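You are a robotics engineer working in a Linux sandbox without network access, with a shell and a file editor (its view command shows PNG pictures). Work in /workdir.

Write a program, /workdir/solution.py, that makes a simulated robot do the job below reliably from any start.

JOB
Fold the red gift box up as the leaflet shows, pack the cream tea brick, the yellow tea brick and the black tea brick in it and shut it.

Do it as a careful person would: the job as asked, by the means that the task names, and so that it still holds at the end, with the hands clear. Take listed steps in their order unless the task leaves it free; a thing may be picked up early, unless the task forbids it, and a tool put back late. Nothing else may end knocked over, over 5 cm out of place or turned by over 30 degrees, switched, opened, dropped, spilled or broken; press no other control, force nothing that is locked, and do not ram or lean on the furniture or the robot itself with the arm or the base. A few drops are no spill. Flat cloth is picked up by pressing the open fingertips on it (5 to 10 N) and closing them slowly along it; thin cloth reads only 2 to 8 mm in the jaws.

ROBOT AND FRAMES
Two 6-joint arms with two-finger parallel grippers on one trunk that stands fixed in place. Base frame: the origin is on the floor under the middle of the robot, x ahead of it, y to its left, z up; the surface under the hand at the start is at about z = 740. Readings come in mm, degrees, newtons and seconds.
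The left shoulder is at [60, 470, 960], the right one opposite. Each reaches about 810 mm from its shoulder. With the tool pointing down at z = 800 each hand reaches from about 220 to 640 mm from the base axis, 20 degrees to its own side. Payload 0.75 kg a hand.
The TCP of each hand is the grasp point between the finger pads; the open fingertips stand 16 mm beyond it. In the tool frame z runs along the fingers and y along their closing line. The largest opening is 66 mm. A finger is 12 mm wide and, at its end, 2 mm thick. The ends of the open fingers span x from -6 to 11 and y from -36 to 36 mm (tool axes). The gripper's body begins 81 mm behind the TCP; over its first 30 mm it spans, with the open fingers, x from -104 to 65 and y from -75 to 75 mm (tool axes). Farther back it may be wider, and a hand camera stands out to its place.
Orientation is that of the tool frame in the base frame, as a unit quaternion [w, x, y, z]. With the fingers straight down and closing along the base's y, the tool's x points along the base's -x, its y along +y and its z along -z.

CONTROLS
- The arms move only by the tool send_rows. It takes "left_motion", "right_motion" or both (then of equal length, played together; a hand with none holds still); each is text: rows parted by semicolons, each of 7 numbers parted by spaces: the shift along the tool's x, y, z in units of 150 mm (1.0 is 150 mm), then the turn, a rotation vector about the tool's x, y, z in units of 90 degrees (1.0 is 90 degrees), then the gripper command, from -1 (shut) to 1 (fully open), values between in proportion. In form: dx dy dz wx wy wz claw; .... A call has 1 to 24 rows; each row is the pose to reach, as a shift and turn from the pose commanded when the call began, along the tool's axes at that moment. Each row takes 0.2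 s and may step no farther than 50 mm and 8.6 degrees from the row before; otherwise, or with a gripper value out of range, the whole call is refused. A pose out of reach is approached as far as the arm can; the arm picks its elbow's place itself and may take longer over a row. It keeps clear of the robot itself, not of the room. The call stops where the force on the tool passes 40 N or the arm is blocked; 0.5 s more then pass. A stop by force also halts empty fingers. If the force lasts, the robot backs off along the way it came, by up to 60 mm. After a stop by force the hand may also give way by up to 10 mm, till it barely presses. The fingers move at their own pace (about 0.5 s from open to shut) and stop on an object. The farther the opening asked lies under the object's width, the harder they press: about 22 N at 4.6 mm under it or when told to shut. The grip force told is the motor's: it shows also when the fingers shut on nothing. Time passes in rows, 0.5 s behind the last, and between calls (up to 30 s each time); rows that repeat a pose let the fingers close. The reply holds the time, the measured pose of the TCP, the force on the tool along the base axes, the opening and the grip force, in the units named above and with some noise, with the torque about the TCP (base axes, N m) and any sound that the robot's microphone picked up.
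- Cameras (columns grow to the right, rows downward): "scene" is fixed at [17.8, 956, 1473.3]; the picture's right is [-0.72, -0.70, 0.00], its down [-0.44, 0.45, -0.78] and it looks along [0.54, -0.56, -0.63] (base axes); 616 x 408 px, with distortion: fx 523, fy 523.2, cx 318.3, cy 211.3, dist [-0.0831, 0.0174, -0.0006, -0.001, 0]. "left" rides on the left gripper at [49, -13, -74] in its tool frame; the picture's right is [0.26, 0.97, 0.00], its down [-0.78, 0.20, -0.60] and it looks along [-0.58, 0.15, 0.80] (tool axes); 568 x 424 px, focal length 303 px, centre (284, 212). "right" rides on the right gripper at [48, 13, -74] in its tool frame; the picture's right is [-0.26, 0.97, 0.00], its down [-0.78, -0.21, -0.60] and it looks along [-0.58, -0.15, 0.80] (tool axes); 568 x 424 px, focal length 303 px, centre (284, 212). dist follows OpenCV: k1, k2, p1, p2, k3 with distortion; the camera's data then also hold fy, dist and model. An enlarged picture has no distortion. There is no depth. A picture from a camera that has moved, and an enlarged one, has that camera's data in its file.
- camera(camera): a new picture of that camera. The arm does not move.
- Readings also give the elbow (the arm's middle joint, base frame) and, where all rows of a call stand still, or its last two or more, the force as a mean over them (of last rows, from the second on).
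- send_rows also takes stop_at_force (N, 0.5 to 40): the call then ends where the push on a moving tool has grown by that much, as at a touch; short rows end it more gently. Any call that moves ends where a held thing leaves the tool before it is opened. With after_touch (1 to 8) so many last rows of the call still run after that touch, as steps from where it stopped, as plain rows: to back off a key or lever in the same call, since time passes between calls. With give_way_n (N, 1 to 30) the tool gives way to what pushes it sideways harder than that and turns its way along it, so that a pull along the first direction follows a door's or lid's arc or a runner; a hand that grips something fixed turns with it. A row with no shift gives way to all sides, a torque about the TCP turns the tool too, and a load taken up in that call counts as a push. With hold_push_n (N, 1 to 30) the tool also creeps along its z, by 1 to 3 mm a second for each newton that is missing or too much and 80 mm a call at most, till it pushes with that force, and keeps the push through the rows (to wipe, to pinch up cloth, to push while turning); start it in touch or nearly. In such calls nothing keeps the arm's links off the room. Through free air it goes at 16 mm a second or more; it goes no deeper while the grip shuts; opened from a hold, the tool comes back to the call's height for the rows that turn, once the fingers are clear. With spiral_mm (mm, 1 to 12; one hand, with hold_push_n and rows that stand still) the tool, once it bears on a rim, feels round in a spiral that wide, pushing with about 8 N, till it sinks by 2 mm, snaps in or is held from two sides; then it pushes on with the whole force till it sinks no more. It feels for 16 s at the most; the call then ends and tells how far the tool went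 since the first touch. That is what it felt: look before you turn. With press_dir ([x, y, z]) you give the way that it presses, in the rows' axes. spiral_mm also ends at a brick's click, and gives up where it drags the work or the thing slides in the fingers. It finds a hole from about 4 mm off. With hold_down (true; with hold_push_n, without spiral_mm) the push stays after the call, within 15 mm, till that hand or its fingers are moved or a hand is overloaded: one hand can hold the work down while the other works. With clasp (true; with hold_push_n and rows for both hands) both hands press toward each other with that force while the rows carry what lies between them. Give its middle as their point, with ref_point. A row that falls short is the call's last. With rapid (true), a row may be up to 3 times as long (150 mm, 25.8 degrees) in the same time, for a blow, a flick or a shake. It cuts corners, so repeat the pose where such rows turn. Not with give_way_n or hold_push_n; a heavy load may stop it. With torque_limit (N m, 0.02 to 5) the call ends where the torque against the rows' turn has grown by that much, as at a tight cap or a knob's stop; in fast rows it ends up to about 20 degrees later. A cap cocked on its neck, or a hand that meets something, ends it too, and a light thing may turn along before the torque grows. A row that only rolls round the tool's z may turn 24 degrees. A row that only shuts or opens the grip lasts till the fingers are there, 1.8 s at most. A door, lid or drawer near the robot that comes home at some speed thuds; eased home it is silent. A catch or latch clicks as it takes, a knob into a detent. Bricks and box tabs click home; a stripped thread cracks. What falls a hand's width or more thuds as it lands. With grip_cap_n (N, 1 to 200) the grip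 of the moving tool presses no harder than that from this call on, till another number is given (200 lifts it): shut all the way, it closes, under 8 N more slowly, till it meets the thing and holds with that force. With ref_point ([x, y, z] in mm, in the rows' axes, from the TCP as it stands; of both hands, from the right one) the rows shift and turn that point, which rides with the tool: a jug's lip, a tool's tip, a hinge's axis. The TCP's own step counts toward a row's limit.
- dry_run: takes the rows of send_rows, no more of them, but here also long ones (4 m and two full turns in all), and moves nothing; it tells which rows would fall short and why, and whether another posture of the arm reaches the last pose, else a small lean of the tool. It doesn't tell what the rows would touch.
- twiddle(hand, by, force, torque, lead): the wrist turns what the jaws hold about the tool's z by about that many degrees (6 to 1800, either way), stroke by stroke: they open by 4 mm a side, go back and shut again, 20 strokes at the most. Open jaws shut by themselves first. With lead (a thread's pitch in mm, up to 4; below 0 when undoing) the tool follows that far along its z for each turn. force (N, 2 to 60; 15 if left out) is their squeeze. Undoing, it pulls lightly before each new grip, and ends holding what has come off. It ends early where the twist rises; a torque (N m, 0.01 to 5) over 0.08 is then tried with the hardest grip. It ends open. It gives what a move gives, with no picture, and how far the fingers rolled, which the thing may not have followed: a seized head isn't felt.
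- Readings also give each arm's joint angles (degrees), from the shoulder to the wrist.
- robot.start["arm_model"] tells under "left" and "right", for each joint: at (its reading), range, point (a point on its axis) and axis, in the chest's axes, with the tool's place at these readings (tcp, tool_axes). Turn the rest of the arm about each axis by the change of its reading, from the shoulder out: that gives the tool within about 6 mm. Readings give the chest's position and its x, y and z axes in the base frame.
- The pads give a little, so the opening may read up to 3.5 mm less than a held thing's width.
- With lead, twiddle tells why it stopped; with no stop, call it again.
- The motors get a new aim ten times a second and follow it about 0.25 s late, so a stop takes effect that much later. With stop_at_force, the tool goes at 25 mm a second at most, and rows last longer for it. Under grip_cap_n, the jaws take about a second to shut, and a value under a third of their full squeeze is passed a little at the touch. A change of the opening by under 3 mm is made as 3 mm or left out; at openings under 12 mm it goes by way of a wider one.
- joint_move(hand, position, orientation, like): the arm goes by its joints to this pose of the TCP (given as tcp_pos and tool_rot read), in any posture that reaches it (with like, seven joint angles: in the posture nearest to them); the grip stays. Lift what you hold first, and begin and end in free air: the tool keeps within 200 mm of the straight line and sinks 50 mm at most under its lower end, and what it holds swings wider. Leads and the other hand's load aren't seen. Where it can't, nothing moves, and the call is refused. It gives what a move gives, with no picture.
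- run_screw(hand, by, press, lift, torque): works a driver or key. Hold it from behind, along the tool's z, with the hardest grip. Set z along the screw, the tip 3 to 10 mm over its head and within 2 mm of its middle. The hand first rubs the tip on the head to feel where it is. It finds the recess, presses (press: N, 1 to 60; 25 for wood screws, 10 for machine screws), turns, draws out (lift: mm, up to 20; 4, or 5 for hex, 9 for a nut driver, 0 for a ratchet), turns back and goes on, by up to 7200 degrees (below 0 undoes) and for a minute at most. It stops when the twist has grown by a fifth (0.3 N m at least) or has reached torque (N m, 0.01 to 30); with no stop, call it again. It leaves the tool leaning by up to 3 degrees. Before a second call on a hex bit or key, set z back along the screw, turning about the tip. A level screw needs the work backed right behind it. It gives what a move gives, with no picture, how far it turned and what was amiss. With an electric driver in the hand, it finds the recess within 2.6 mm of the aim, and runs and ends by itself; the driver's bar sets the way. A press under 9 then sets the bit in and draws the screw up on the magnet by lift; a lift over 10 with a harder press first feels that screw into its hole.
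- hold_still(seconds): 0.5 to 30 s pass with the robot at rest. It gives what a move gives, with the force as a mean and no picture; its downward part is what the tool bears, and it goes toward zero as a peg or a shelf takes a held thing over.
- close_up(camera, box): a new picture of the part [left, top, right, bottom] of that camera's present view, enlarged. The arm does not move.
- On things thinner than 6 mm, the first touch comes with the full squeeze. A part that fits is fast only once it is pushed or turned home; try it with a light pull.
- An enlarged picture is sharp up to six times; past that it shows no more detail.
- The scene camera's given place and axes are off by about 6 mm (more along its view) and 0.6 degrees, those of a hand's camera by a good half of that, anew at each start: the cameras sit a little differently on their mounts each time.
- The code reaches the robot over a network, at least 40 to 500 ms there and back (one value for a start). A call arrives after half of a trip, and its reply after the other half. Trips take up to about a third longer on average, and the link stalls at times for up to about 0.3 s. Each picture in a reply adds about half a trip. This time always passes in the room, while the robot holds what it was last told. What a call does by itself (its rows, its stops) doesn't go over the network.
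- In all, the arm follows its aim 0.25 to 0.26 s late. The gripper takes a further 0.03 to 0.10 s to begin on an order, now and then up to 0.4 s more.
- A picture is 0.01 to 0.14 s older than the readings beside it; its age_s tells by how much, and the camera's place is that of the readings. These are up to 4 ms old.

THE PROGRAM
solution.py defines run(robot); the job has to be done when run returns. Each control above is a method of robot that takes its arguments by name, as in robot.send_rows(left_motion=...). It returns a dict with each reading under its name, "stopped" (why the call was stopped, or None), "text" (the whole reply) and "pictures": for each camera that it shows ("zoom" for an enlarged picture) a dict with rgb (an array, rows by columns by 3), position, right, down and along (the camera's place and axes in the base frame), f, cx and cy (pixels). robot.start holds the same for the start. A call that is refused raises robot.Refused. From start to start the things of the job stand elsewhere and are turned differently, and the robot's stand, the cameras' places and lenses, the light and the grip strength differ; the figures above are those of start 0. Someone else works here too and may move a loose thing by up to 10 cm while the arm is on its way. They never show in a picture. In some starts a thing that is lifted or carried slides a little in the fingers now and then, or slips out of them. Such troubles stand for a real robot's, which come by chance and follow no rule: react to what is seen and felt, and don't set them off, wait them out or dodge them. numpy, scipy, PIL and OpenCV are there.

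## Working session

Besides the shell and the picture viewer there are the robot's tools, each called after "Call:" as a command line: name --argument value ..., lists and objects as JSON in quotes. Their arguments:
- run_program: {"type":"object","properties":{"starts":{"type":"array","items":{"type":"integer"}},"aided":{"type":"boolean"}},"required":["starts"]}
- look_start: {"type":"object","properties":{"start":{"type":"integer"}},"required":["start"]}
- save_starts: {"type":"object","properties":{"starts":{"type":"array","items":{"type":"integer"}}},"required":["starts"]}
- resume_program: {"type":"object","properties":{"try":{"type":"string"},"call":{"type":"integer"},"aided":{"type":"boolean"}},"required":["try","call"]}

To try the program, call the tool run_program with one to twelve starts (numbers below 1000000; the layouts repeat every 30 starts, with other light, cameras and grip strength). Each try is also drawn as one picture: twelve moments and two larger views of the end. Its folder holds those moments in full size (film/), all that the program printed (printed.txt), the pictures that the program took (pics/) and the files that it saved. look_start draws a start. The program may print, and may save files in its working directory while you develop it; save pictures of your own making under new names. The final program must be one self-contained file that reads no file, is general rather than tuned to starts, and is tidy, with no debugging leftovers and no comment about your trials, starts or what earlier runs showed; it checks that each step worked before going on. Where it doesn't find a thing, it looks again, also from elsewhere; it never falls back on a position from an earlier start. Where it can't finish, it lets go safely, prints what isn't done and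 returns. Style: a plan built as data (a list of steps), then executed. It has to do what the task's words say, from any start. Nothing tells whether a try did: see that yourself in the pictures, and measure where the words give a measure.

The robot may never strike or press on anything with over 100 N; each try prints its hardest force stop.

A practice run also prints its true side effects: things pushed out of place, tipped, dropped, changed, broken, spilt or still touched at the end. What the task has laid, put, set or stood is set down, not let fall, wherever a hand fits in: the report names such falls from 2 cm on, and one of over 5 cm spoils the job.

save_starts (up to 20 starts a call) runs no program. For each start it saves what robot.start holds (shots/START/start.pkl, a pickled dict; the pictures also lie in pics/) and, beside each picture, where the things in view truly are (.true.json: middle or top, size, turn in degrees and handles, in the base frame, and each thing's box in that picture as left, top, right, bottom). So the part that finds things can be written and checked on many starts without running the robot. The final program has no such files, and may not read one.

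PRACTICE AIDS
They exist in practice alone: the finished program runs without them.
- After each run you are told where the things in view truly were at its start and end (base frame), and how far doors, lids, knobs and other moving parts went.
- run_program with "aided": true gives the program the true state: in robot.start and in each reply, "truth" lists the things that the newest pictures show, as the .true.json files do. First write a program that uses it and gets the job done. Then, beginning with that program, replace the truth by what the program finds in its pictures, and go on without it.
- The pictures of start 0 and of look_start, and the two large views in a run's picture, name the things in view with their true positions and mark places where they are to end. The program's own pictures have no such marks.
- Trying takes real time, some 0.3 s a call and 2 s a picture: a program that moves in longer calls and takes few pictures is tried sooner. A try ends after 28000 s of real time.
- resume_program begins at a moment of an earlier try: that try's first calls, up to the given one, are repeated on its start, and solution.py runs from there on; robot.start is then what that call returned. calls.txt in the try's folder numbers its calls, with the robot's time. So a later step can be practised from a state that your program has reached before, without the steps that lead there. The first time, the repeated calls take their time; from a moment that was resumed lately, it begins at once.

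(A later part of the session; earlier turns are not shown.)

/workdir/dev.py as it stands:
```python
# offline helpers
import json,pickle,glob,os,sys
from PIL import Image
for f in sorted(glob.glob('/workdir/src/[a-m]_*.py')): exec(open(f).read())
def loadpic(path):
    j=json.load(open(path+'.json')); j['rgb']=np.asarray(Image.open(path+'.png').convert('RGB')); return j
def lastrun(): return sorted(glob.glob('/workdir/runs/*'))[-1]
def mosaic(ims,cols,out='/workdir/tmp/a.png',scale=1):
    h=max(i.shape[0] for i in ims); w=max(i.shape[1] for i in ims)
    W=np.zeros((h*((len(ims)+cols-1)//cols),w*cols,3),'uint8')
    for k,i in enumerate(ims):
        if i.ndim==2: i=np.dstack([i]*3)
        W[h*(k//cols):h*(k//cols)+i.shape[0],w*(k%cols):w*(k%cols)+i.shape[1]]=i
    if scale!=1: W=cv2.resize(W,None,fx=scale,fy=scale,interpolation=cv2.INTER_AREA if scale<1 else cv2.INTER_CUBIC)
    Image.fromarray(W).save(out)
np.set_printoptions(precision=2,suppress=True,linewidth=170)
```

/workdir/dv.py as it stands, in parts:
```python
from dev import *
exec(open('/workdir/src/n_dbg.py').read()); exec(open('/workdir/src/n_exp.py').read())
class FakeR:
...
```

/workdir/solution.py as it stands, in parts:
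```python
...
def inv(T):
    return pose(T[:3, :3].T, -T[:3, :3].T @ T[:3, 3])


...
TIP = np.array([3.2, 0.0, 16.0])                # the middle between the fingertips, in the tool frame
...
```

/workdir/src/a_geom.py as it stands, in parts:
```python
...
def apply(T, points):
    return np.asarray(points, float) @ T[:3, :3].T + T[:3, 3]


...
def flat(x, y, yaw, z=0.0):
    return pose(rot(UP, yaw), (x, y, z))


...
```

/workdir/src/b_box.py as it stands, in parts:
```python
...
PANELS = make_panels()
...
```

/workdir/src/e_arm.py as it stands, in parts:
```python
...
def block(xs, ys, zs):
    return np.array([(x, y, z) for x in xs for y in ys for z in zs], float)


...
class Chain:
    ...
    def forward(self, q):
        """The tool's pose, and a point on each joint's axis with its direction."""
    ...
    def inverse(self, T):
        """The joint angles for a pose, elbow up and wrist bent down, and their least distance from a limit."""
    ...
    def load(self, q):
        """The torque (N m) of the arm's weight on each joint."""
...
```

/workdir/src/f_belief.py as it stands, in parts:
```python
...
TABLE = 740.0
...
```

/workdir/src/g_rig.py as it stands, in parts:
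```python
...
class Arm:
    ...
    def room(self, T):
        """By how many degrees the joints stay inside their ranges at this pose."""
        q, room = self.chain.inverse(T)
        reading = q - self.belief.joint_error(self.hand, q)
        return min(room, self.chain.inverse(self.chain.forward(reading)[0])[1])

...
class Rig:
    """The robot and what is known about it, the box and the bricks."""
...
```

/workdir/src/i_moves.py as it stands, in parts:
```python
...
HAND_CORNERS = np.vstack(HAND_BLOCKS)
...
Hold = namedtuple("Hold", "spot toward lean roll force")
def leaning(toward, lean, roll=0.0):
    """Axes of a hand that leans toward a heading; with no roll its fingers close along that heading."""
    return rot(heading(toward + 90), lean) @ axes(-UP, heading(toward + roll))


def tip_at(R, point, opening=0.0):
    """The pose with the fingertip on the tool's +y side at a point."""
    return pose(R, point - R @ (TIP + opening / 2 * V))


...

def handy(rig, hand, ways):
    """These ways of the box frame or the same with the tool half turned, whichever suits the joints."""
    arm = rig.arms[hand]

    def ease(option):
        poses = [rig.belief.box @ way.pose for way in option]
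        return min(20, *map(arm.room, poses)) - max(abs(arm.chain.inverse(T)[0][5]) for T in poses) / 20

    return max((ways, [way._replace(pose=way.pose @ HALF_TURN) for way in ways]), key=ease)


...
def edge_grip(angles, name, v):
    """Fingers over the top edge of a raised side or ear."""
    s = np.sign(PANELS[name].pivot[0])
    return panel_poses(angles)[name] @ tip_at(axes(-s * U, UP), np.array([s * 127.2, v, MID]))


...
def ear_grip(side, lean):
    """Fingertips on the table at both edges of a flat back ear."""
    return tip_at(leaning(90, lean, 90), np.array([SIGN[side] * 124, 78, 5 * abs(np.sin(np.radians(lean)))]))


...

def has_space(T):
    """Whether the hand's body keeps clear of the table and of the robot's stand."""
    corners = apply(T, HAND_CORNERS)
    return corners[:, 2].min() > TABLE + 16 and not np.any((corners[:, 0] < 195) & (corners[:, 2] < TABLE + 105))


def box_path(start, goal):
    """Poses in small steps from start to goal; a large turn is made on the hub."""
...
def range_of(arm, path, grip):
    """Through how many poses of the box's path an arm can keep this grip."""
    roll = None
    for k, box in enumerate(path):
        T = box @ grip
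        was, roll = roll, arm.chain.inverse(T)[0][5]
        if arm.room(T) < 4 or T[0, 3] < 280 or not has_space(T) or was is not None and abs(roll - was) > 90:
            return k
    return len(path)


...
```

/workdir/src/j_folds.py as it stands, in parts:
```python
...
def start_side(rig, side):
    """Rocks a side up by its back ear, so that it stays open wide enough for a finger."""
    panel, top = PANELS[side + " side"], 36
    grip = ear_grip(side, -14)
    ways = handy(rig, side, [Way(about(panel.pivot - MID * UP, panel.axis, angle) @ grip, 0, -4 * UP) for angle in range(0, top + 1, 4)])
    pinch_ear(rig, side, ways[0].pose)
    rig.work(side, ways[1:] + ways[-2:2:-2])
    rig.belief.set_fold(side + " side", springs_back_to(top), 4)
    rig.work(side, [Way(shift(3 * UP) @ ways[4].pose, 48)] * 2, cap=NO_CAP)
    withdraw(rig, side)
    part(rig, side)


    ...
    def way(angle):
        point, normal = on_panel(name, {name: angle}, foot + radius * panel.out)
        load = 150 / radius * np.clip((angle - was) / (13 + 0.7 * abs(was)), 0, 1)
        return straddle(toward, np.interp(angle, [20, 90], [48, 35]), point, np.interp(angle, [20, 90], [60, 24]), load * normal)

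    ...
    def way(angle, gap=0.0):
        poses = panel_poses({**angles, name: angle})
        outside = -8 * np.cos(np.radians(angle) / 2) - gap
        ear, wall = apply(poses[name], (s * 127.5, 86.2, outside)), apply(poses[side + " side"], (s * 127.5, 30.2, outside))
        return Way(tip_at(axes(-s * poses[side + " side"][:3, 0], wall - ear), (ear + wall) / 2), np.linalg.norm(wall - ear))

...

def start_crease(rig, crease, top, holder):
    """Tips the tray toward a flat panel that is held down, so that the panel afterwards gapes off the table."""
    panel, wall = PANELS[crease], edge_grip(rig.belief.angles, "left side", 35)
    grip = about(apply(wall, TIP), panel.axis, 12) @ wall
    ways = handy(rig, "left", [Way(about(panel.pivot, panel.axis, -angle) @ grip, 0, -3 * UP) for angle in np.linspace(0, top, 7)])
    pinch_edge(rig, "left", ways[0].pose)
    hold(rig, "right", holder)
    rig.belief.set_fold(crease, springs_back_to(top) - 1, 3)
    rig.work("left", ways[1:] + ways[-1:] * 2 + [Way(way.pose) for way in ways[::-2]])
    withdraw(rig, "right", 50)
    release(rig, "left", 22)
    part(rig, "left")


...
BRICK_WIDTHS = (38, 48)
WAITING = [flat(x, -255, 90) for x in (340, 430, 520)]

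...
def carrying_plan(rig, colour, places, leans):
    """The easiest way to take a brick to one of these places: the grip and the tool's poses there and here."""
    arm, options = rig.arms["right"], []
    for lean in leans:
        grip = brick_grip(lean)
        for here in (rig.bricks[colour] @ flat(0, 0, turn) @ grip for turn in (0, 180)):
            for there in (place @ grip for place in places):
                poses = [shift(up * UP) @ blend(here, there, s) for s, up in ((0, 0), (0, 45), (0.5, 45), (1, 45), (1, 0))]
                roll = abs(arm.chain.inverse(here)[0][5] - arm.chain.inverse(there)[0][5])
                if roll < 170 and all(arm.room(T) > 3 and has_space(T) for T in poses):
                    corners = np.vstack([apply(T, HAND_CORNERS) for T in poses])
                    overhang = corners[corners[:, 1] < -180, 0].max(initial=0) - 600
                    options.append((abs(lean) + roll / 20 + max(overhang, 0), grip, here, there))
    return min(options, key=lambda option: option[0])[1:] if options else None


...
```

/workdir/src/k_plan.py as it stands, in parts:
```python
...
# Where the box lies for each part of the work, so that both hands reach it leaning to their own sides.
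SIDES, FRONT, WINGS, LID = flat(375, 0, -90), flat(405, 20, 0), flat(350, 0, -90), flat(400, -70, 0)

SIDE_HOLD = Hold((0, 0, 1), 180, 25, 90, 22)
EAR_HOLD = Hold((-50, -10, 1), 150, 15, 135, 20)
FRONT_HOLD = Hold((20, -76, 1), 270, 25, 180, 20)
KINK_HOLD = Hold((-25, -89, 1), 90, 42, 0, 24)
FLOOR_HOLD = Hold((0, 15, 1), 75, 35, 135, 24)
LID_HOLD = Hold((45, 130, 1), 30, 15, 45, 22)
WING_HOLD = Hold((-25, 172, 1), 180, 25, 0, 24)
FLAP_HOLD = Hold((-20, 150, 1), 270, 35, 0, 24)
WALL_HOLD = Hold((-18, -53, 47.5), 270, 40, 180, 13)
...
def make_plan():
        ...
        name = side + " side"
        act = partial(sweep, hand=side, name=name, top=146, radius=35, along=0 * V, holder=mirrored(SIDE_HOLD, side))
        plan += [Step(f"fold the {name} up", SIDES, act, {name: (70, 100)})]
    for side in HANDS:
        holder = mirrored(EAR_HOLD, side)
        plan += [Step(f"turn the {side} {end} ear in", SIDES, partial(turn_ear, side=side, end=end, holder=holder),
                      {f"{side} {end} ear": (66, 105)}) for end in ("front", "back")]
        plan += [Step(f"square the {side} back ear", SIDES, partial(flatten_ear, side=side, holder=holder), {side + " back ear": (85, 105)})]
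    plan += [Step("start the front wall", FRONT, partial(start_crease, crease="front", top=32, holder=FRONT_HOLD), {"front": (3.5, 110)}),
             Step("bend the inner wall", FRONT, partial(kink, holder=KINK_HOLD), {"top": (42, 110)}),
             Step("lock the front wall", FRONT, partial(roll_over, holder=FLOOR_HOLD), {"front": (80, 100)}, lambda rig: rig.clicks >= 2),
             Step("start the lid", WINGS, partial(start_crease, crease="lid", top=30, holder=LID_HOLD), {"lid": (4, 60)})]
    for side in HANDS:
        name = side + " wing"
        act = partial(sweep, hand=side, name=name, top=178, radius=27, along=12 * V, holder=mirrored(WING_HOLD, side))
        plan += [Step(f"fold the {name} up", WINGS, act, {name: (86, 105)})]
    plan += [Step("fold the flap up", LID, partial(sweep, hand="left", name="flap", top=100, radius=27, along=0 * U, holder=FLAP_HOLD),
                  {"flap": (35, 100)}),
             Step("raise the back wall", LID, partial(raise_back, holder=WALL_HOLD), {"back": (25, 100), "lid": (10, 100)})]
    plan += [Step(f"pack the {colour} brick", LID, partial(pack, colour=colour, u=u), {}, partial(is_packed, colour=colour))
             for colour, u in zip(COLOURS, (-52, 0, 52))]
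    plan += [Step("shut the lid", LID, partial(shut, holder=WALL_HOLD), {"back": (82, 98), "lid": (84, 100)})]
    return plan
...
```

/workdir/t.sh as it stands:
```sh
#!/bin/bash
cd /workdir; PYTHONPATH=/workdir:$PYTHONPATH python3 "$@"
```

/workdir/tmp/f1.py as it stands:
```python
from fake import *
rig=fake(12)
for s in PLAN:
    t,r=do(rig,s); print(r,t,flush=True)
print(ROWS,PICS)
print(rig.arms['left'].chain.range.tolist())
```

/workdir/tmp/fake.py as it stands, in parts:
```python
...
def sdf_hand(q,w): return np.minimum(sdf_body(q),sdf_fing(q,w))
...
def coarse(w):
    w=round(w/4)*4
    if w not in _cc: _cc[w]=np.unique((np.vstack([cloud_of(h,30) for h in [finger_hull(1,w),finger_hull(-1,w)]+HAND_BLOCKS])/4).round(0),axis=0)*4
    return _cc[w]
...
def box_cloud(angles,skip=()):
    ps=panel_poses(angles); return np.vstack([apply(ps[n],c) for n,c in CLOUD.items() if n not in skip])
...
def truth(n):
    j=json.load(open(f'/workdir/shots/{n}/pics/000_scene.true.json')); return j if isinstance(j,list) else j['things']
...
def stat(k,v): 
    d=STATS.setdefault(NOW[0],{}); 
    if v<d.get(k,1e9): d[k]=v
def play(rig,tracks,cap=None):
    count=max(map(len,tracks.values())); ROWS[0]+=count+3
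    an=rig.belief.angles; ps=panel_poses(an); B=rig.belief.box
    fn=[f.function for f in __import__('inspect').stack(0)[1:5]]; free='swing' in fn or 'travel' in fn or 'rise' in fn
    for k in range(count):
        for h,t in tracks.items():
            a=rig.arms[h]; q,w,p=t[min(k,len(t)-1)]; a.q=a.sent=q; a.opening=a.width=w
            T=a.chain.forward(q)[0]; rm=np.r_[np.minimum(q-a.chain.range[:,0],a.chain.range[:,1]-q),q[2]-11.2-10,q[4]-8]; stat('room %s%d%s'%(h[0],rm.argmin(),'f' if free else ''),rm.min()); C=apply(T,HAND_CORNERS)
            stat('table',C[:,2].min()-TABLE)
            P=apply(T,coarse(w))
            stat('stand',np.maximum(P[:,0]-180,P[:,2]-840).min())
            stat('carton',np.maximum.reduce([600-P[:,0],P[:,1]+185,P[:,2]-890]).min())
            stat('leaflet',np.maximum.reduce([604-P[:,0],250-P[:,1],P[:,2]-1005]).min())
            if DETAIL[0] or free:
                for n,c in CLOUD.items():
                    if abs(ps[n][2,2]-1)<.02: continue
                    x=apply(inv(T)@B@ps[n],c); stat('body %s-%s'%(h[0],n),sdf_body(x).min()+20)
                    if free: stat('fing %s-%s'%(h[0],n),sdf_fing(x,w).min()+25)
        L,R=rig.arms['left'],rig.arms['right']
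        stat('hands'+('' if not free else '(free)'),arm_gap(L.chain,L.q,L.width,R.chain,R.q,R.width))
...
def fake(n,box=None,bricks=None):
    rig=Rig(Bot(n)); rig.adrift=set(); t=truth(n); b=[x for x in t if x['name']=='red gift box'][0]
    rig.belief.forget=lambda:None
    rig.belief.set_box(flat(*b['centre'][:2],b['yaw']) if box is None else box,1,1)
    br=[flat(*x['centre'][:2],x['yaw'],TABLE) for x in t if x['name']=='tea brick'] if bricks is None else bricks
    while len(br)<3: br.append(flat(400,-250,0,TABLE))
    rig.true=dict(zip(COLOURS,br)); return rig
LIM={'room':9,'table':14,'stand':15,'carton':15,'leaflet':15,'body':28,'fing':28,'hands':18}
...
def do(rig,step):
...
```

```bash
cd /workdir && cat > tmp/f2.py <<'E'
from fake import *
import fake as F
DETAIL[0]=False
REC={}
_p=Rig.play
def play(rig,tracks,cap=None):
    for h,t in tracks.items():
        o=rig.arms[OTHER[h]]
        if (o.pressing or NOW[0].startswith(('fold the','bend'))and apply(rig.arms[h].chain.forward(t[-1][0])[0],TIP)[2]<770) and not rig.arms[h].pressing:
            d=REC.setdefault(NOW[0],{}).setdefault(h,dict(rows=[],an=[],box=rig.belief.box))
            d['rows']+=[(q,w) for q,w,p in t]; d['an'].append(dict(rig.belief.angles))
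    _p(rig,tracks,cap)
Rig.play=play
rig=fake(12)
for s in PLAN: do(rig,s)
pickle.dump(REC,open('tmp/rec.pkl','wb'))
print({k:{h:len(d['rows']) for h,d in v.items()} for k,v in REC.items()})
E
./t.sh tmp/f2.py
cat > tmp/f3.py <<'E'
from fake import *
REC=pickle.load(open('tmp/rec.pkl','rb')); rig=fake(12)
def search(what,hand,spots,azs,leans,skip=(),cur=None,extra=(),rolls=range(0,360,15),n=4):
    d=REC[what][hand]; B=d['box']; ch=rig.arms[OTHER[hand]].chain; cw=rig.arms[hand].chain
    rows=d['rows'][::3]
    W=np.vstack([apply(cw.forward(q)[0],coarse(w)) for q,w in rows]); W=np.unique((W/8).round(),axis=0)*8
    C=np.vstack([apply(B,box_cloud({**a,**e},skip)) for a in (d['an'][0],d['an'][-1]) for e in ({},)+tuple(extra)]); C=C[C[:,2]>TABLE+8]; C=np.unique((C/4).round(),axis=0)*4
    def ev(spot,az,lean,roll):
        T=B@tip_at(leaning(az,lean,roll),np.array(spot,float)); q,room=ch.inverse(T)
        if room<5: return None
        P=apply(T,coarse(0)); low=apply(T,HAND_CORNERS)[:,2].min()-TABLE
        obs=min(np.maximum(P[:,0]-180,P[:,2]-840).min(),np.maximum.reduce([600-P[:,0],P[:,1]+185,P[:,2]-890]).min(),np.maximum.reduce([604-P[:,0],250-P[:,1],P[:,2]-1005]).min())
        if low<18 or obs<10: return None
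        Ti=inv(T); g=sdf_hand(apply(Ti,W),0).min(); b=sdf_hand(apply(Ti,C),0).min() if len(C) else 99
        # does the camera see the box?
        return (min(g,45)+min(b,14)*2.5+min(room,15)*1.5-lean*.2+min(low,35)*.3+min(obs,30)*.3-abs(q[5])/30,spot,az,lean,roll,dict(g=round(g),b=round(b),room=round(room),low=round(low),obs=round(obs),q5=round(q[5])))
    print(what,hand,'now',cur and ev(*cur[:4]))
    out=[r for s in spots for a in azs for l in leans for ro in rolls for r in [ev(s,a,l,ro)] if r]
    out.sort(key=lambda x:-x[0])
    for r in out[:n]: print('   ',round(r[0]),r[1:])
if __name__=='__main__':
    search('fold the right side up','right',[(0,0,1),(-30,0,1)],range(150,241,15),(15,25),cur=SIDE_HOLD,extra=[{'right side':146}])
    search('square the right back ear','right',[(-50,-10,1)],range(120,241,30),(15,25),cur=EAR_HOLD)
    search('turn the right front ear in','right',[(-50,-10,1)],range(120,241,30),(15,25),cur=EAR_HOLD)
    search('turn the right back ear in','right',[(-50,-10,1)],range(120,241,30),(15,25),cur=EAR_HOLD)
    search('start the front wall','left',[(20,-76,1)],range(240,331,30),(25,35),cur=FRONT_HOLD)
    search('bend the inner wall','right',[(-25,-89,1),(-10,-89,1)],range(60,151,15),(35,42,48),cur=KINK_HOLD)
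    search('lock the front wall','right',[(0,15,1),(0,28,1),(-30,20,1)],range(60,151,15),(35,42),cur=FLOOR_HOLD)
    search('start the lid','left',[(45,130,1)],range(-60,91,30),(15,25,35),cur=LID_HOLD)
    search('fold the right wing up','right',[(-25,172,1),(-25,160,1)],range(150,271,15),(25,35),cur=WING_HOLD)
    search('fold the flap up','left',[(-20,150,1),(0,150,1)],range(240,301,15),(25,35),cur=FLAP_HOLD)
    search('raise the back wall','left',[(-18,-53,47.5)],[270],(40,),skip=('front','top','inner'),cur=WALL_HOLD,rolls=(0,180))
E
time ./t.sh tmp/f3.py
```

```text
{'fold the left side up': {'left': 42, 'right': 8}, 'fold the right side up': {'right': 42, 'left': 8}, 'turn the left front ear in': {'left': 64}, 'turn the left back ear in': {'left': 56}, 'square the left back ear': {'left': 47}, 'turn the right front ear in': {'right': 64}, 'turn the right back ear in': {'right': 56}, 'square the right back ear': {'right': 47}, 'start the front wall': {'left': 24}, 'bend the inner wall': {'right': 44, 'left': 9}, 'lock the front wall': {'right': 64}, 'start the lid': {'left': 24}, 'fold the left wing up': {'left': 48, 'right': 8}, 'fold the right wing up': {'right': 48, 'left': 9}, 'fold the flap up': {'left': 34, 'right': 9}, 'raise the back wall': {'left': 84}, 'shut the lid': {'left': 41}}
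fold the right side up right now (np.float64(109.05815589274802), (0, 0, 1), 180, 25, 90, {'g': 41, 'b': 22, 'room': 24, 'low': 40, 'obs': 119, 'q5': 119})
    118 ((-30, 0, 1), 165, 15, 15, {'g': 47, 'b': 32, 'room': 22, 'low': 71, 'obs': 132, 'q5': 39})
    118 ((-30, 0, 1), 180, 15, 0, {'g': 48, 'b': 34, 'room': 24, 'low': 69, 'obs': 134, 'q5': 41})
    117 ((-30, 0, 1), 195, 15, 345, {'g': 47, 'b': 32, 'room': 25, 'low': 65, 'obs': 127, 'q5': 45})
    117 ((-30, 0, 1), 165, 25, 0, {'g': 61, 'b': 18, 'room': 24, 'low': 57, 'obs': 119, 'q5': 8})
square the right back ear right now (np.float64(114.28873158001264), (-50, -10, 1), 150, 15, 135, {'g': 61, 'b': 18, 'room': 25, 'low': 74, 'obs': 114, 'q5': 141})
    118 ((-50, -10, 1), 150, 15, 0, {'g': 45, 'b': 18, 'room': 24, 'low': 69, 'obs': 129, 'q5': 7})
    118 ((-50, -10, 1), 180, 15, 345, {'g': 47, 'b': 17, 'room': 27, 'low': 65, 'obs': 119, 'q5': 24})
    118 ((-50, -10, 1), 210, 15, 315, {'g': 50, 'b': 14, 'room': 26, 'low': 60, 'obs': 105, 'q5': 36})
    118 ((-50, -10, 1), 180, 15, 0, {'g': 48, 'b': 20, 'room': 28, 'low': 69, 'obs': 124, 'q5': 39})
turn the right front ear in right now (np.float64(98.1648729316045), (-50, -10, 1), 150, 15, 135, {'g': 29, 'b': 18, 'room': 25, 'low': 74, 'obs': 114, 'q5': 141})
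    112 ((-50, -10, 1), 180, 15, 75, {'g': 42, 'b': 17, 'room': 28, 'low': 69, 'obs': 103, 'q5': 114})
    112 ((-50, -10, 1), 150, 15, 105, {'g': 41, 'b': 20, 'room': 24, 'low': 69, 'obs': 116, 'q5': 111})
    106 ((-50, -10, 1), 150, 15, 120, {'g': 36, 'b': 23, 'room': 24, 'low': 71, 'obs': 121, 'q5': 126})
    105 ((-50, -10, 1), 180, 15, 90, {'g': 35, 'b': 23, 'room': 28, 'low': 70, 'obs': 109, 'q5': 129})
turn the right back ear in right now (np.float64(103.50191249385011), (-50, -10, 1), 150, 15, 135, {'g': 34, 'b': 18, 'room': 25, 'low': 74, 'obs': 114, 'q5': 141})
    114 ((-50, -10, 1), 180, 15, 105, {'g': 45, 'b': 17, 'room': 28, 'low': 69, 'obs': 101, 'q5': 144})
    112 ((-50, -10, 1), 180, 15, 90, {'g': 43, 'b': 23, 'room': 28, 'low': 70, 'obs': 109, 'q5': 129})
    105 ((-50, -10, 1), 210, 15, 75, {'g': 45, 'b': 11, 'room': 19, 'low': 69, 'obs': 86, 'q5': 156})
    105 ((-50, -10, 1), 180, 15, 75, {'g': 34, 'b': 17, 'room': 28, 'low': 69, 'obs': 103, 'q5': 114})
start the front wall left now (np.float64(110.36423085619496), (20, -76, 1), 270, 25, 180, {'g': 51, 'b': 12, 'room': 24, 'low': 57, 'obs': 36, 'q5': 19})
    110 ((20, -76, 1), 270, 25, 180, {'g': 51, 'b': 12, 'room': 24, 'low': 57, 'obs': 36, 'q5': 19})
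    107 ((20, -76, 1), 270, 25, 270, {'g': 41, 'b': 12, 'room': 24, 'low': 46, 'obs': 99, 'q5': -71})
    105 ((20, -76, 1), 300, 25, 195, {'g': 50, 'b': 10, 'room': 17, 'low': 54, 'obs': 65, 'q5': -21})
    105 ((20, -76, 1), 270, 25, 90, {'g': 47, 'b': 11, 'room': 25, 'low': 40, 'obs': 99, 'q5': 108})
bend the inner wall right now (np.float64(59.22958567392955), (-25, -89, 1), 90, 42, 0, {'g': 19, 'b': 4, 'room': 16, 'low': 23, 'obs': 139, 'q5': 3})
    77 ((-10, -89, 1), 90, 42, 0, {'g': 13, 'b': 14, 'room': 15, 'low': 23, 'obs': 140, 'q5': 5})
    72 ((-10, -89, 1), 90, 42, 330, {'g': 14, 'b': 12, 'room': 15, 'low': 19, 'obs': 121, 'q5': -24})
    72 ((-10, -89, 1), 90, 35, 0, {'g': 5, 'b': 13, 'room': 14, 'low': 37, 'obs': 154, 'q5': 23})
    71 ((-10, -89, 1), 90, 42, 195, {'g': 17, 'b': 13, 'room': 15, 'low': 19, 'obs': 74, 'q5': -160})
lock the front wall right now (np.float64(74.62219979044283), (0, 15, 1), 75, 35, 135, {'g': 12, 'b': 16, 'room': 22, 'low': 23, 'obs': 122, 'q5': 125})
    94 ((0, 28, 1), 90, 42, 0, {'g': 30, 'b': 24, 'room': 25, 'low': 23, 'obs': 72, 'q5': -23})
    90 ((0, 28, 1), 90, 42, 180, {'g': 30, 'b': 24, 'room': 20, 'low': 23, 'obs': 86, 'q5': 155})
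    88 ((0, 28, 1), 90, 35, 0, {'g': 18, 'b': 23, 'room': 24, 'low': 37, 'obs': 86, 'q5': -5})
    86 ((0, 28, 1), 75, 42, 0, {'g': 22, 'b': 21, 'room': 21, 'low': 23, 'obs': 72, 'q5': -23})
start the lid left now (np.float64(91.28175305340542), (45, 130, 1), 30, 15, 45, {'g': 36, 'b': 15, 'room': 6, 'low': 74, 'obs': 56, 'q5': 140})
    116 ((45, 130, 1), 0, 25, 180, {'g': 46, 'b': 14, 'room': 16, 'low': 57, 'obs': 37, 'q5': 22})
    115 ((45, 130, 1), 0, 25, 195, {'g': 44, 'b': 13, 'room': 15, 'low': 54, 'obs': 45, 'q5': 7})
    114 ((45, 130, 1), -30, 25, 150, {'g': 49, 'b': 18, 'room': 21, 'low': 53, 'obs': 50, 'q5': 92})
    113 ((45, 130, 1), -30, 25, 135, {'g': 49, 'b': 19, 'room': 21, 'low': 50, 'obs': 73, 'q5': 107})
fold the right wing up right now None
    78 ((-25, 160, 1), 210, 25, 15, {'g': 48, 'b': 0, 'room': 14, 'low': 54, 'obs': 53, 'q5': 79})
    78 ((-25, 160, 1), 210, 25, 90, {'g': 52, 'b': 1, 'room': 15, 'low': 40, 'obs': 109, 'q5': 154})
    77 ((-25, 160, 1), 195, 25, 315, {'g': 45, 'b': 0, 'room': 11, 'low': 45, 'obs': 97, 'q5': -2})
    77 ((-25, 172, 1), 210, 35, 285, {'g': 51, 'b': 0, 'room': 16, 'low': 26, 'obs': 93, 'q5': -27})
fold the flap up left now (np.float64(83.33422317355698), (-20, 150, 1), 270, 35, 0, {'g': 53, 'b': 4, 'room': 15, 'low': 37, 'obs': 61, 'q5': -155})
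    88 ((-20, 150, 1), 255, 35, 210, {'g': 47, 'b': 4, 'room': 16, 'low': 33, 'obs': 118, 'q5': 18})
    87 ((-20, 150, 1), 270, 35, 195, {'g': 48, 'b': 4, 'room': 14, 'low': 34, 'obs': 131, 'q5': 11})
    87 ((0, 150, 1), 255, 35, 195, {'g': 49, 'b': 3, 'room': 15, 'low': 34, 'obs': 143, 'q5': 33})
    87 ((-20, 150, 1), 255, 35, 195, {'g': 51, 'b': 3, 'room': 15, 'low': 34, 'obs': 123, 'q5': 33})
raise the back wall left now (np.float64(92.10559328907578), (-18, -53, 47.5), 270, 40, 180, {'g': 24, 'b': 22, 'room': 27, 'low': 74, 'obs': 79, 'q5': -26})
    92 ((-18, -53, 47.5), 270, 40, 180, {'g': 24, 'b': 22, 'room': 27, 'low': 74, 'obs': 79, 'q5': -26})
    88 ((-18, -53, 47.5), 270, 40, 0, {'g': 24, 'b': 22, 'room': 22, 'low': 74, 'obs': 63, 'q5': 153})
real	0m5.917s
user	0m6.053s
sys	0m0.028s
```

```bash
cd /workdir && python3 - <<'E'
import re
def sub(f,a,b):
    s=open(f).read(); assert s.count(a)==1,(f,a,s.count(a)); open(f,'w').write(s.replace(a,b))
I='src/i_moves.py'; J='src/j_folds.py'; K='src/k_plan.py'; H='src/h_look.py'
sub(I,'''def has_space(T):
    """Whether the hand's body keeps clear of the table and of the robot's stand."""
    corners = apply(T, HAND_CORNERS)
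    return corners[:, 2].min() > TABLE + 16 and not np.any((corners[:, 0] < 195) & (corners[:, 2] < TABLE + 105))


''','')
sub(I,'''def handy(rig, hand, ways):
    """These ways of the box frame or the same with the tool half turned, whichever suits the joints."""
    arm = rig.arms[hand]

    def ease(option):
        poses = [rig.belief.box @ way.pose for way in option]
        return min(20, *map(arm.room, poses)) - max(abs(arm.chain.inverse(T)[0][5]) for T in poses) / 20
''','''def space(T):
    """How far the hand's body keeps from the table, the robot's stand and the table's far corners."""
    corners = apply(T, HAND_CORNERS)[:, None]
    return np.maximum(KEEP_OUT[:, 0] - corners, corners - KEEP_OUT[:, 1]).max(2).min()


def handy(rig, hand, ways):
    """These ways of the box frame or the same with the tool half turned, whichever suits the joints and the room."""
    arm = rig.arms[hand]

    def ease(option):
        poses = [rig.belief.box @ way.pose for way in option]
        rolls = [arm.chain.inverse(T)[0][5] for T in poses]
        return min(20, *map(arm.room, poses), *map(space, poses)) - np.abs(rolls).max() / 20 - 50 * (np.ptp(rolls) > 270)
''')
sub(I,'''HUB = ''','''KEEP_OUT = np.array([[(-900, -900, 0), (900, 900, TABLE)], [(-900, -900, 0), (180, 900, TABLE + 95)],
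                     [(600, -900, 0), (900, -175, TABLE + 150)], [(600, 240, 0), (900, 900, TABLE + 265)]])
HUB = ''')
sub(I,"not has_space(T)","space(T) < 15")
sub(J,'''                if roll < 170 and all(arm.room(T) > 3 and has_space(T) for T in poses):
                    corners = np.vstack([apply(T, HAND_CORNERS) for T in poses])
                    overhang = corners[corners[:, 1] < -180, 0].max(initial=0) - 600
                    options.append((abs(lean) + roll / 20 + max(overhang, 0), grip, here, there))
''','''                if roll < 170 and all(arm.room(T) > 3 and space(T) > 10 for T in poses):
                    options.append((abs(lean) + roll / 20, grip, here, there))
''')
sub(J,"WAITING = [flat(x, -255, 90) for x in (340, 430, 520)]","WAITING = [flat(x, -268, 0) for x in (335, 415, 495)]")
sub(K,"SIDE_HOLD = Hold((0, 0, 1), 180, 25, 90, 22)","SIDE_HOLD = Hold((-15, 0, 1), 180, 20, 0, 22)")
sub(K,"Hold((-50, -10, 1), 150, 15, 135, 20)","Hold((-50, -10, 1), 180, 15, 90, 20)")
sub(K,"Hold((-25, -89, 1), 90, 42, 0, 24)","Hold((-16, -89, 1), 90, 42, 0, 24)")
sub(K,"Hold((0, 15, 1), 75, 35, 135, 24)","Hold((0, 24, 1), 90, 42, 0, 24)")
sub(K,"Hold((45, 130, 1), 30, 15, 45, 22)","Hold((45, 130, 1), 330, 25, 150, 22)")
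sub(K,"Hold((-25, 172, 1), 180, 25, 0, 24)","Hold((-20, 165, 1), 210, 25, 15, 24)")
sub(K,"Hold((-20, 150, 1), 270, 35, 0, 24)","Hold((-20, 150, 1), 260, 35, 200, 24)")
sub(J,'''panel, top = PANELS[side + " side"], 36
    grip = ear_grip(side, -14)''','''panel, top = PANELS[side + " side"], 32
    grip = ear_grip(side, -20)''')
sub('tmp/fake.py',"""            if DETAIL[0] or free:""","""            if not NOW[0].startswith(('lay','pack','find')):
                for Bk in rig.true.values():
                    stat('brick '+h[0],sdf_hand(apply(inv(T)@Bk,BRK),w).min())
            if DETAIL[0] or free:""")
sub('tmp/fake.py',"LIM={","BRK=block((-22,0,22),(-38,-19,0,19,38),(18,))\nLIM={'brick':15,")
E
./t.sh tmp/f1.py
```

```text
229 find the blank: room r6f=7;  
166 lay the cream brick aside:  ['draw'] 
83 lay the yellow brick aside:   
77 lay the black brick aside:   
497 calibrate the arms at the work place:    BRING ['ear-l', 'ear-l'] [room l1=7;]
106 start the left side:  ['ear-l'] 
100 start the right side:  ['ear-r'] 
155 fold the left side up:   
155 fold the right side up: brick r=6;  
172 turn the left front ear in:  ['edge-l'] 
168 turn the left back ear in:  ['edge-l'] 
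152 square the left back ear:   
173 turn the right front ear in:  ['edge-r'] 
168 turn the right back ear in:  ['edge-r'] 
152 square the right back ear:   
272 start the front wall:  ['edge-l']  BRING ['edge-l'] []
154 bend the inner wall: hands=10;  
274 lock the front wall: room r1=7;  
284 start the lid:  ['edge-l']  BRING ['edge-l'] []
174 fold the left wing up: leaflet=-18;  
175 fold the right wing up: carton=-53; brick r=13;  
293 fold the flap up:    BRING ['edge-l'] [room l1f=8; room l1=5; room l6f=6;]
172 raise the back wall: fing r-front=2; fing r-top=0; fing r-inner=0; body l-flap=0;  
113 pack the cream brick:   
96 pack the yellow brick:   
95 pack the black brick: room r6f=6;  
230 shut the lid: fing r-front=2; fing r-top=0; fing r-inner=0; body l-lid=-15; body l-flap=-22; body l-right wing=0;  
[4885] [127]
[[-175.0, 175.0], [-104.0, 70.0], [2.0, 178.0], [-175.0, 175.0], [-105.0, 126.0], [-175.0, 175.0]]
```

```bash
cd /workdir && cat > ed.py <<'E'
def sub(f,a,b):
    import glob
    f=glob.glob('/workdir/src/'+f+'_*.py')[0] if len(f)==1 else f
    s=open(f).read(); assert s.count(a)==1,(f,a,s.count(a)); open(f,'w').write(s.replace(a,b))
def redef(f,name,text):
    """replaces a top-level def"""
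    import glob,re
    f=glob.glob('/workdir/src/'+f+'_*.py')[0]; s=open(f).read()
    m=re.search(r'^def %s\(.*?(?=^\S|\Z)'%name,s,re.S|re.M); assert m,name
    tail=re.search(r'\n*$',m[0])[0]
    open(f,'w').write(s[:m.start()]+(text.strip('\n')+tail if text else '')+s[m.end():])
E
python3 - <<'E'
from ed import *
sub('j','def start_crease(rig, crease, top, holder):','def start_crease(rig, crease, top, side, holder):')
sub('j','edge_grip(rig.belief.angles, "left side", 35)','edge_grip(rig.belief.angles, side + " side", 35)')
sub('k','crease="front", top=32,','crease="front", top=32, side="left",')
sub('k','crease="lid", top=30,','crease="lid", top=30, side="right",')
sub('k','flat(350, 0, -90)','flat(505, 0, 90)')
sub('k','hand=side, name=name, top=178','hand=OTHER[side], name=name, top=178')
sub('k',"Hold((45, 130, 1), 330, 25, 150, 22)","Hold((-45, 130, 1), 180, 25, 0, 22)")
sub('k',"Hold((-20, 165, 1), 210, 25, 15, 24)","Hold((-20, 165, 1), 180, 25, 0, 24)")
sub('k',"Hold((-16, -89, 1), 90, 42, 0, 24)","Hold((-21, -89, 1), 90, 42, 0, 24)")
E
./t.sh tmp/f1.py | tail -14; ./t.sh tmp/f2.py >/dev/null; cat > tmp/f4.py <<'E'
from f3 import *
search('start the lid','left',[(-45,130,1),(-20,130,1)],range(90,211,30),(15,25,35),cur=LID_HOLD,skip=('lid','flap'))
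search('fold the right wing up','left',[(-20,165,1),(0,165,1)],range(90,241,15),(15,25,35),cur=WING_HOLD,skip=('lid','flap'))
E
./t.sh tmp/f4.py
```

```text
272 start the front wall:  ['edge-l']  BRING ['edge-l'] []
154 bend the inner wall: hands=14; body l-left back ear=6;  
274 lock the front wall: room r1=7;  
315 start the lid: room l1f=8; room l1=7; room l6f=7; ['edge-l']  BRING ['edge-r'] []
185 fold the left wing up: brick r=13;  
186 fold the right wing up:   
293 fold the flap up:    BRING ['edge-r'] []
172 raise the back wall: fing r-front=2; fing r-top=0; fing r-inner=0; body l-flap=0;  
113 pack the cream brick:   
96 pack the yellow brick:   
95 pack the black brick: room r6f=6;  
230 shut the lid: fing r-front=2; fing r-top=0; fing r-inner=0; body l-lid=-15; body l-flap=-22; body l-right wing=0;  
[4938] [127]
[[-175.0, 175.0], [-104.0, 70.0], [2.0, 178.0], [-175.0, 175.0], [-105.0, 126.0], [-175.0, 175.0]]
start the lid left now (np.float64(111.61003318209727), (-45, 130, 1), 180, 25, 0, {'g': 46, 'b': 19, 'room': 15, 'low': 57, 'obs': 56, 'q5': -160})
    116 ((-45, 130, 1), 180, 25, 180, {'g': 46, 'b': 29, 'room': 24, 'low': 57, 'obs': 86, 'q5': 20})
    115 ((-45, 130, 1), 180, 25, 165, {'g': 44, 'b': 31, 'room': 24, 'low': 54, 'obs': 84, 'q5': 35})
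    115 ((-45, 130, 1), 180, 25, 135, {'g': 45, 'b': 30, 'room': 24, 'low': 50, 'obs': 110, 'q5': 64})
    115 ((-45, 130, 1), 180, 35, 180, {'g': 65, 'b': 22, 'room': 20, 'low': 37, 'obs': 86, 'q5': -8})
fold the right wing up left now (np.float64(109.09988270291403), (-20, 165, 1), 180, 25, 0, {'g': 50, 'b': 18, 'room': 21, 'low': 57, 'obs': 21, 'q5': -154})
    116 ((-20, 165, 1), 195, 25, 165, {'g': 49, 'b': 20, 'room': 26, 'low': 54, 'obs': 103, 'q5': 25})
    116 ((-20, 165, 1), 180, 25, 180, {'g': 50, 'b': 19, 'room': 21, 'low': 57, 'obs': 99, 'q5': 26})
    116 ((-20, 165, 1), 180, 25, 165, {'g': 45, 'b': 15, 'room': 21, 'low': 54, 'obs': 94, 'q5': 40})
    115 ((-20, 165, 1), 210, 25, 150, {'g': 44, 'b': 23, 'room': 23, 'low': 53, 'obs': 90, 'q5': 27})
```

```bash
cd /workdir && python3 - <<'E'
from ed import *
sub('k',"Hold((-45, 130, 1), 180, 25, 0, 22)","Hold((-45, 130, 1), 180, 25, 180, 22)")
sub('k',"Hold((-20, 165, 1), 180, 25, 0, 24)","Hold((-20, 165, 1), 180, 25, 180, 24)")
sub('j',"flat(x, -268, 0)","flat(x, -275, 0)")
E
cat > tmp/f5.py <<'E'
from fake import *
DETAIL[0]=False; LIM['room']=2
for n in range(20):
    rig=fake(n); out=[]
    for s in PLAN[:5]:
        t,r=do(rig,s); t=t.split(': ',1)[1].strip()
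        out.append(t)
    b=[x for x in truth(n) if x['name']=='red gift box'][0]
    print(n,b['centre'][:2],b['yaw'],' | '.join(out).replace("'",''),flush=True)
E
time ./t.sh tmp/f5.py
```

```text
0 [381.0, 175.0] -75.0  |  |  |  | BRING [ear-l] []
1 [387.0, 236.0] -19.0  |  |  |  | BRING [ear-l] []
2 [371.0, 260.0] 7.0  |  | stand=10; |  | BRING [ear-l, draw, ear-l] []
3 [504.0, 251.0] 17.0  | carton=-13; [draw] |  |  | BRING [ear-l] []
4 [361.0, 93.0] 20.0  |  |  | carton=-12; [draw] | BRING [ear-l, ear-l] []
5 [376.0, 238.0] -142.0  |  |  | carton=2; [draw] | BRING [ear-l, ear-l] []
6 [385.0, 167.0] -95.0  | [draw] |  | carton=-42; [draw] | BRING [ear-l] []
7 [448.0, 174.0] 41.0  |  |  | carton=9; | BRING [ear-l] []
8 [295.0, 180.0] -66.0  |  |  | [draw] | BRING [ear-l] []
9 [430.0, 183.0] 19.0  |  |  |  | BRING [ear-l] []
10 [475.0, 286.0] -21.0  |  |  | leaflet=3; [draw] | BRING [ear-l] []
11 [417.0, 331.0] 42.0  | carton=-18; [draw] |  | [draw] | BRING [ear-l, ear-l] []
12 [406.0, 112.0] 31.0  | [draw] |  |  | BRING [ear-l, ear-l] []
13 [295.0, 214.0] 11.0  |  |  |  | BRING [ear-l, ear-l] []
14 [372.0, 212.0] -50.0  |  |  | [draw] | BRING [ear-l] []
15 [490.0, 231.0] 3.0  | carton=13; |  |  | BRING [ear-l] []
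16 [312.0, 222.0] -167.0  |  | stand=1; |  | BRING [ear-l, ear-r] []
17 [406.0, 301.0] -121.0  | stand=9; |  |  | BRING [ear-l, ear-l] []
18 [377.0, 296.0] 20.0  |  |  |  | BRING [ear-l, ear-l] []
19 [427.0, 210.0] 11.0  |  | carton=7; | stand=10; | BRING [ear-l] []
real	0m18.966s
user	0m18.909s
sys	0m0.170s
```

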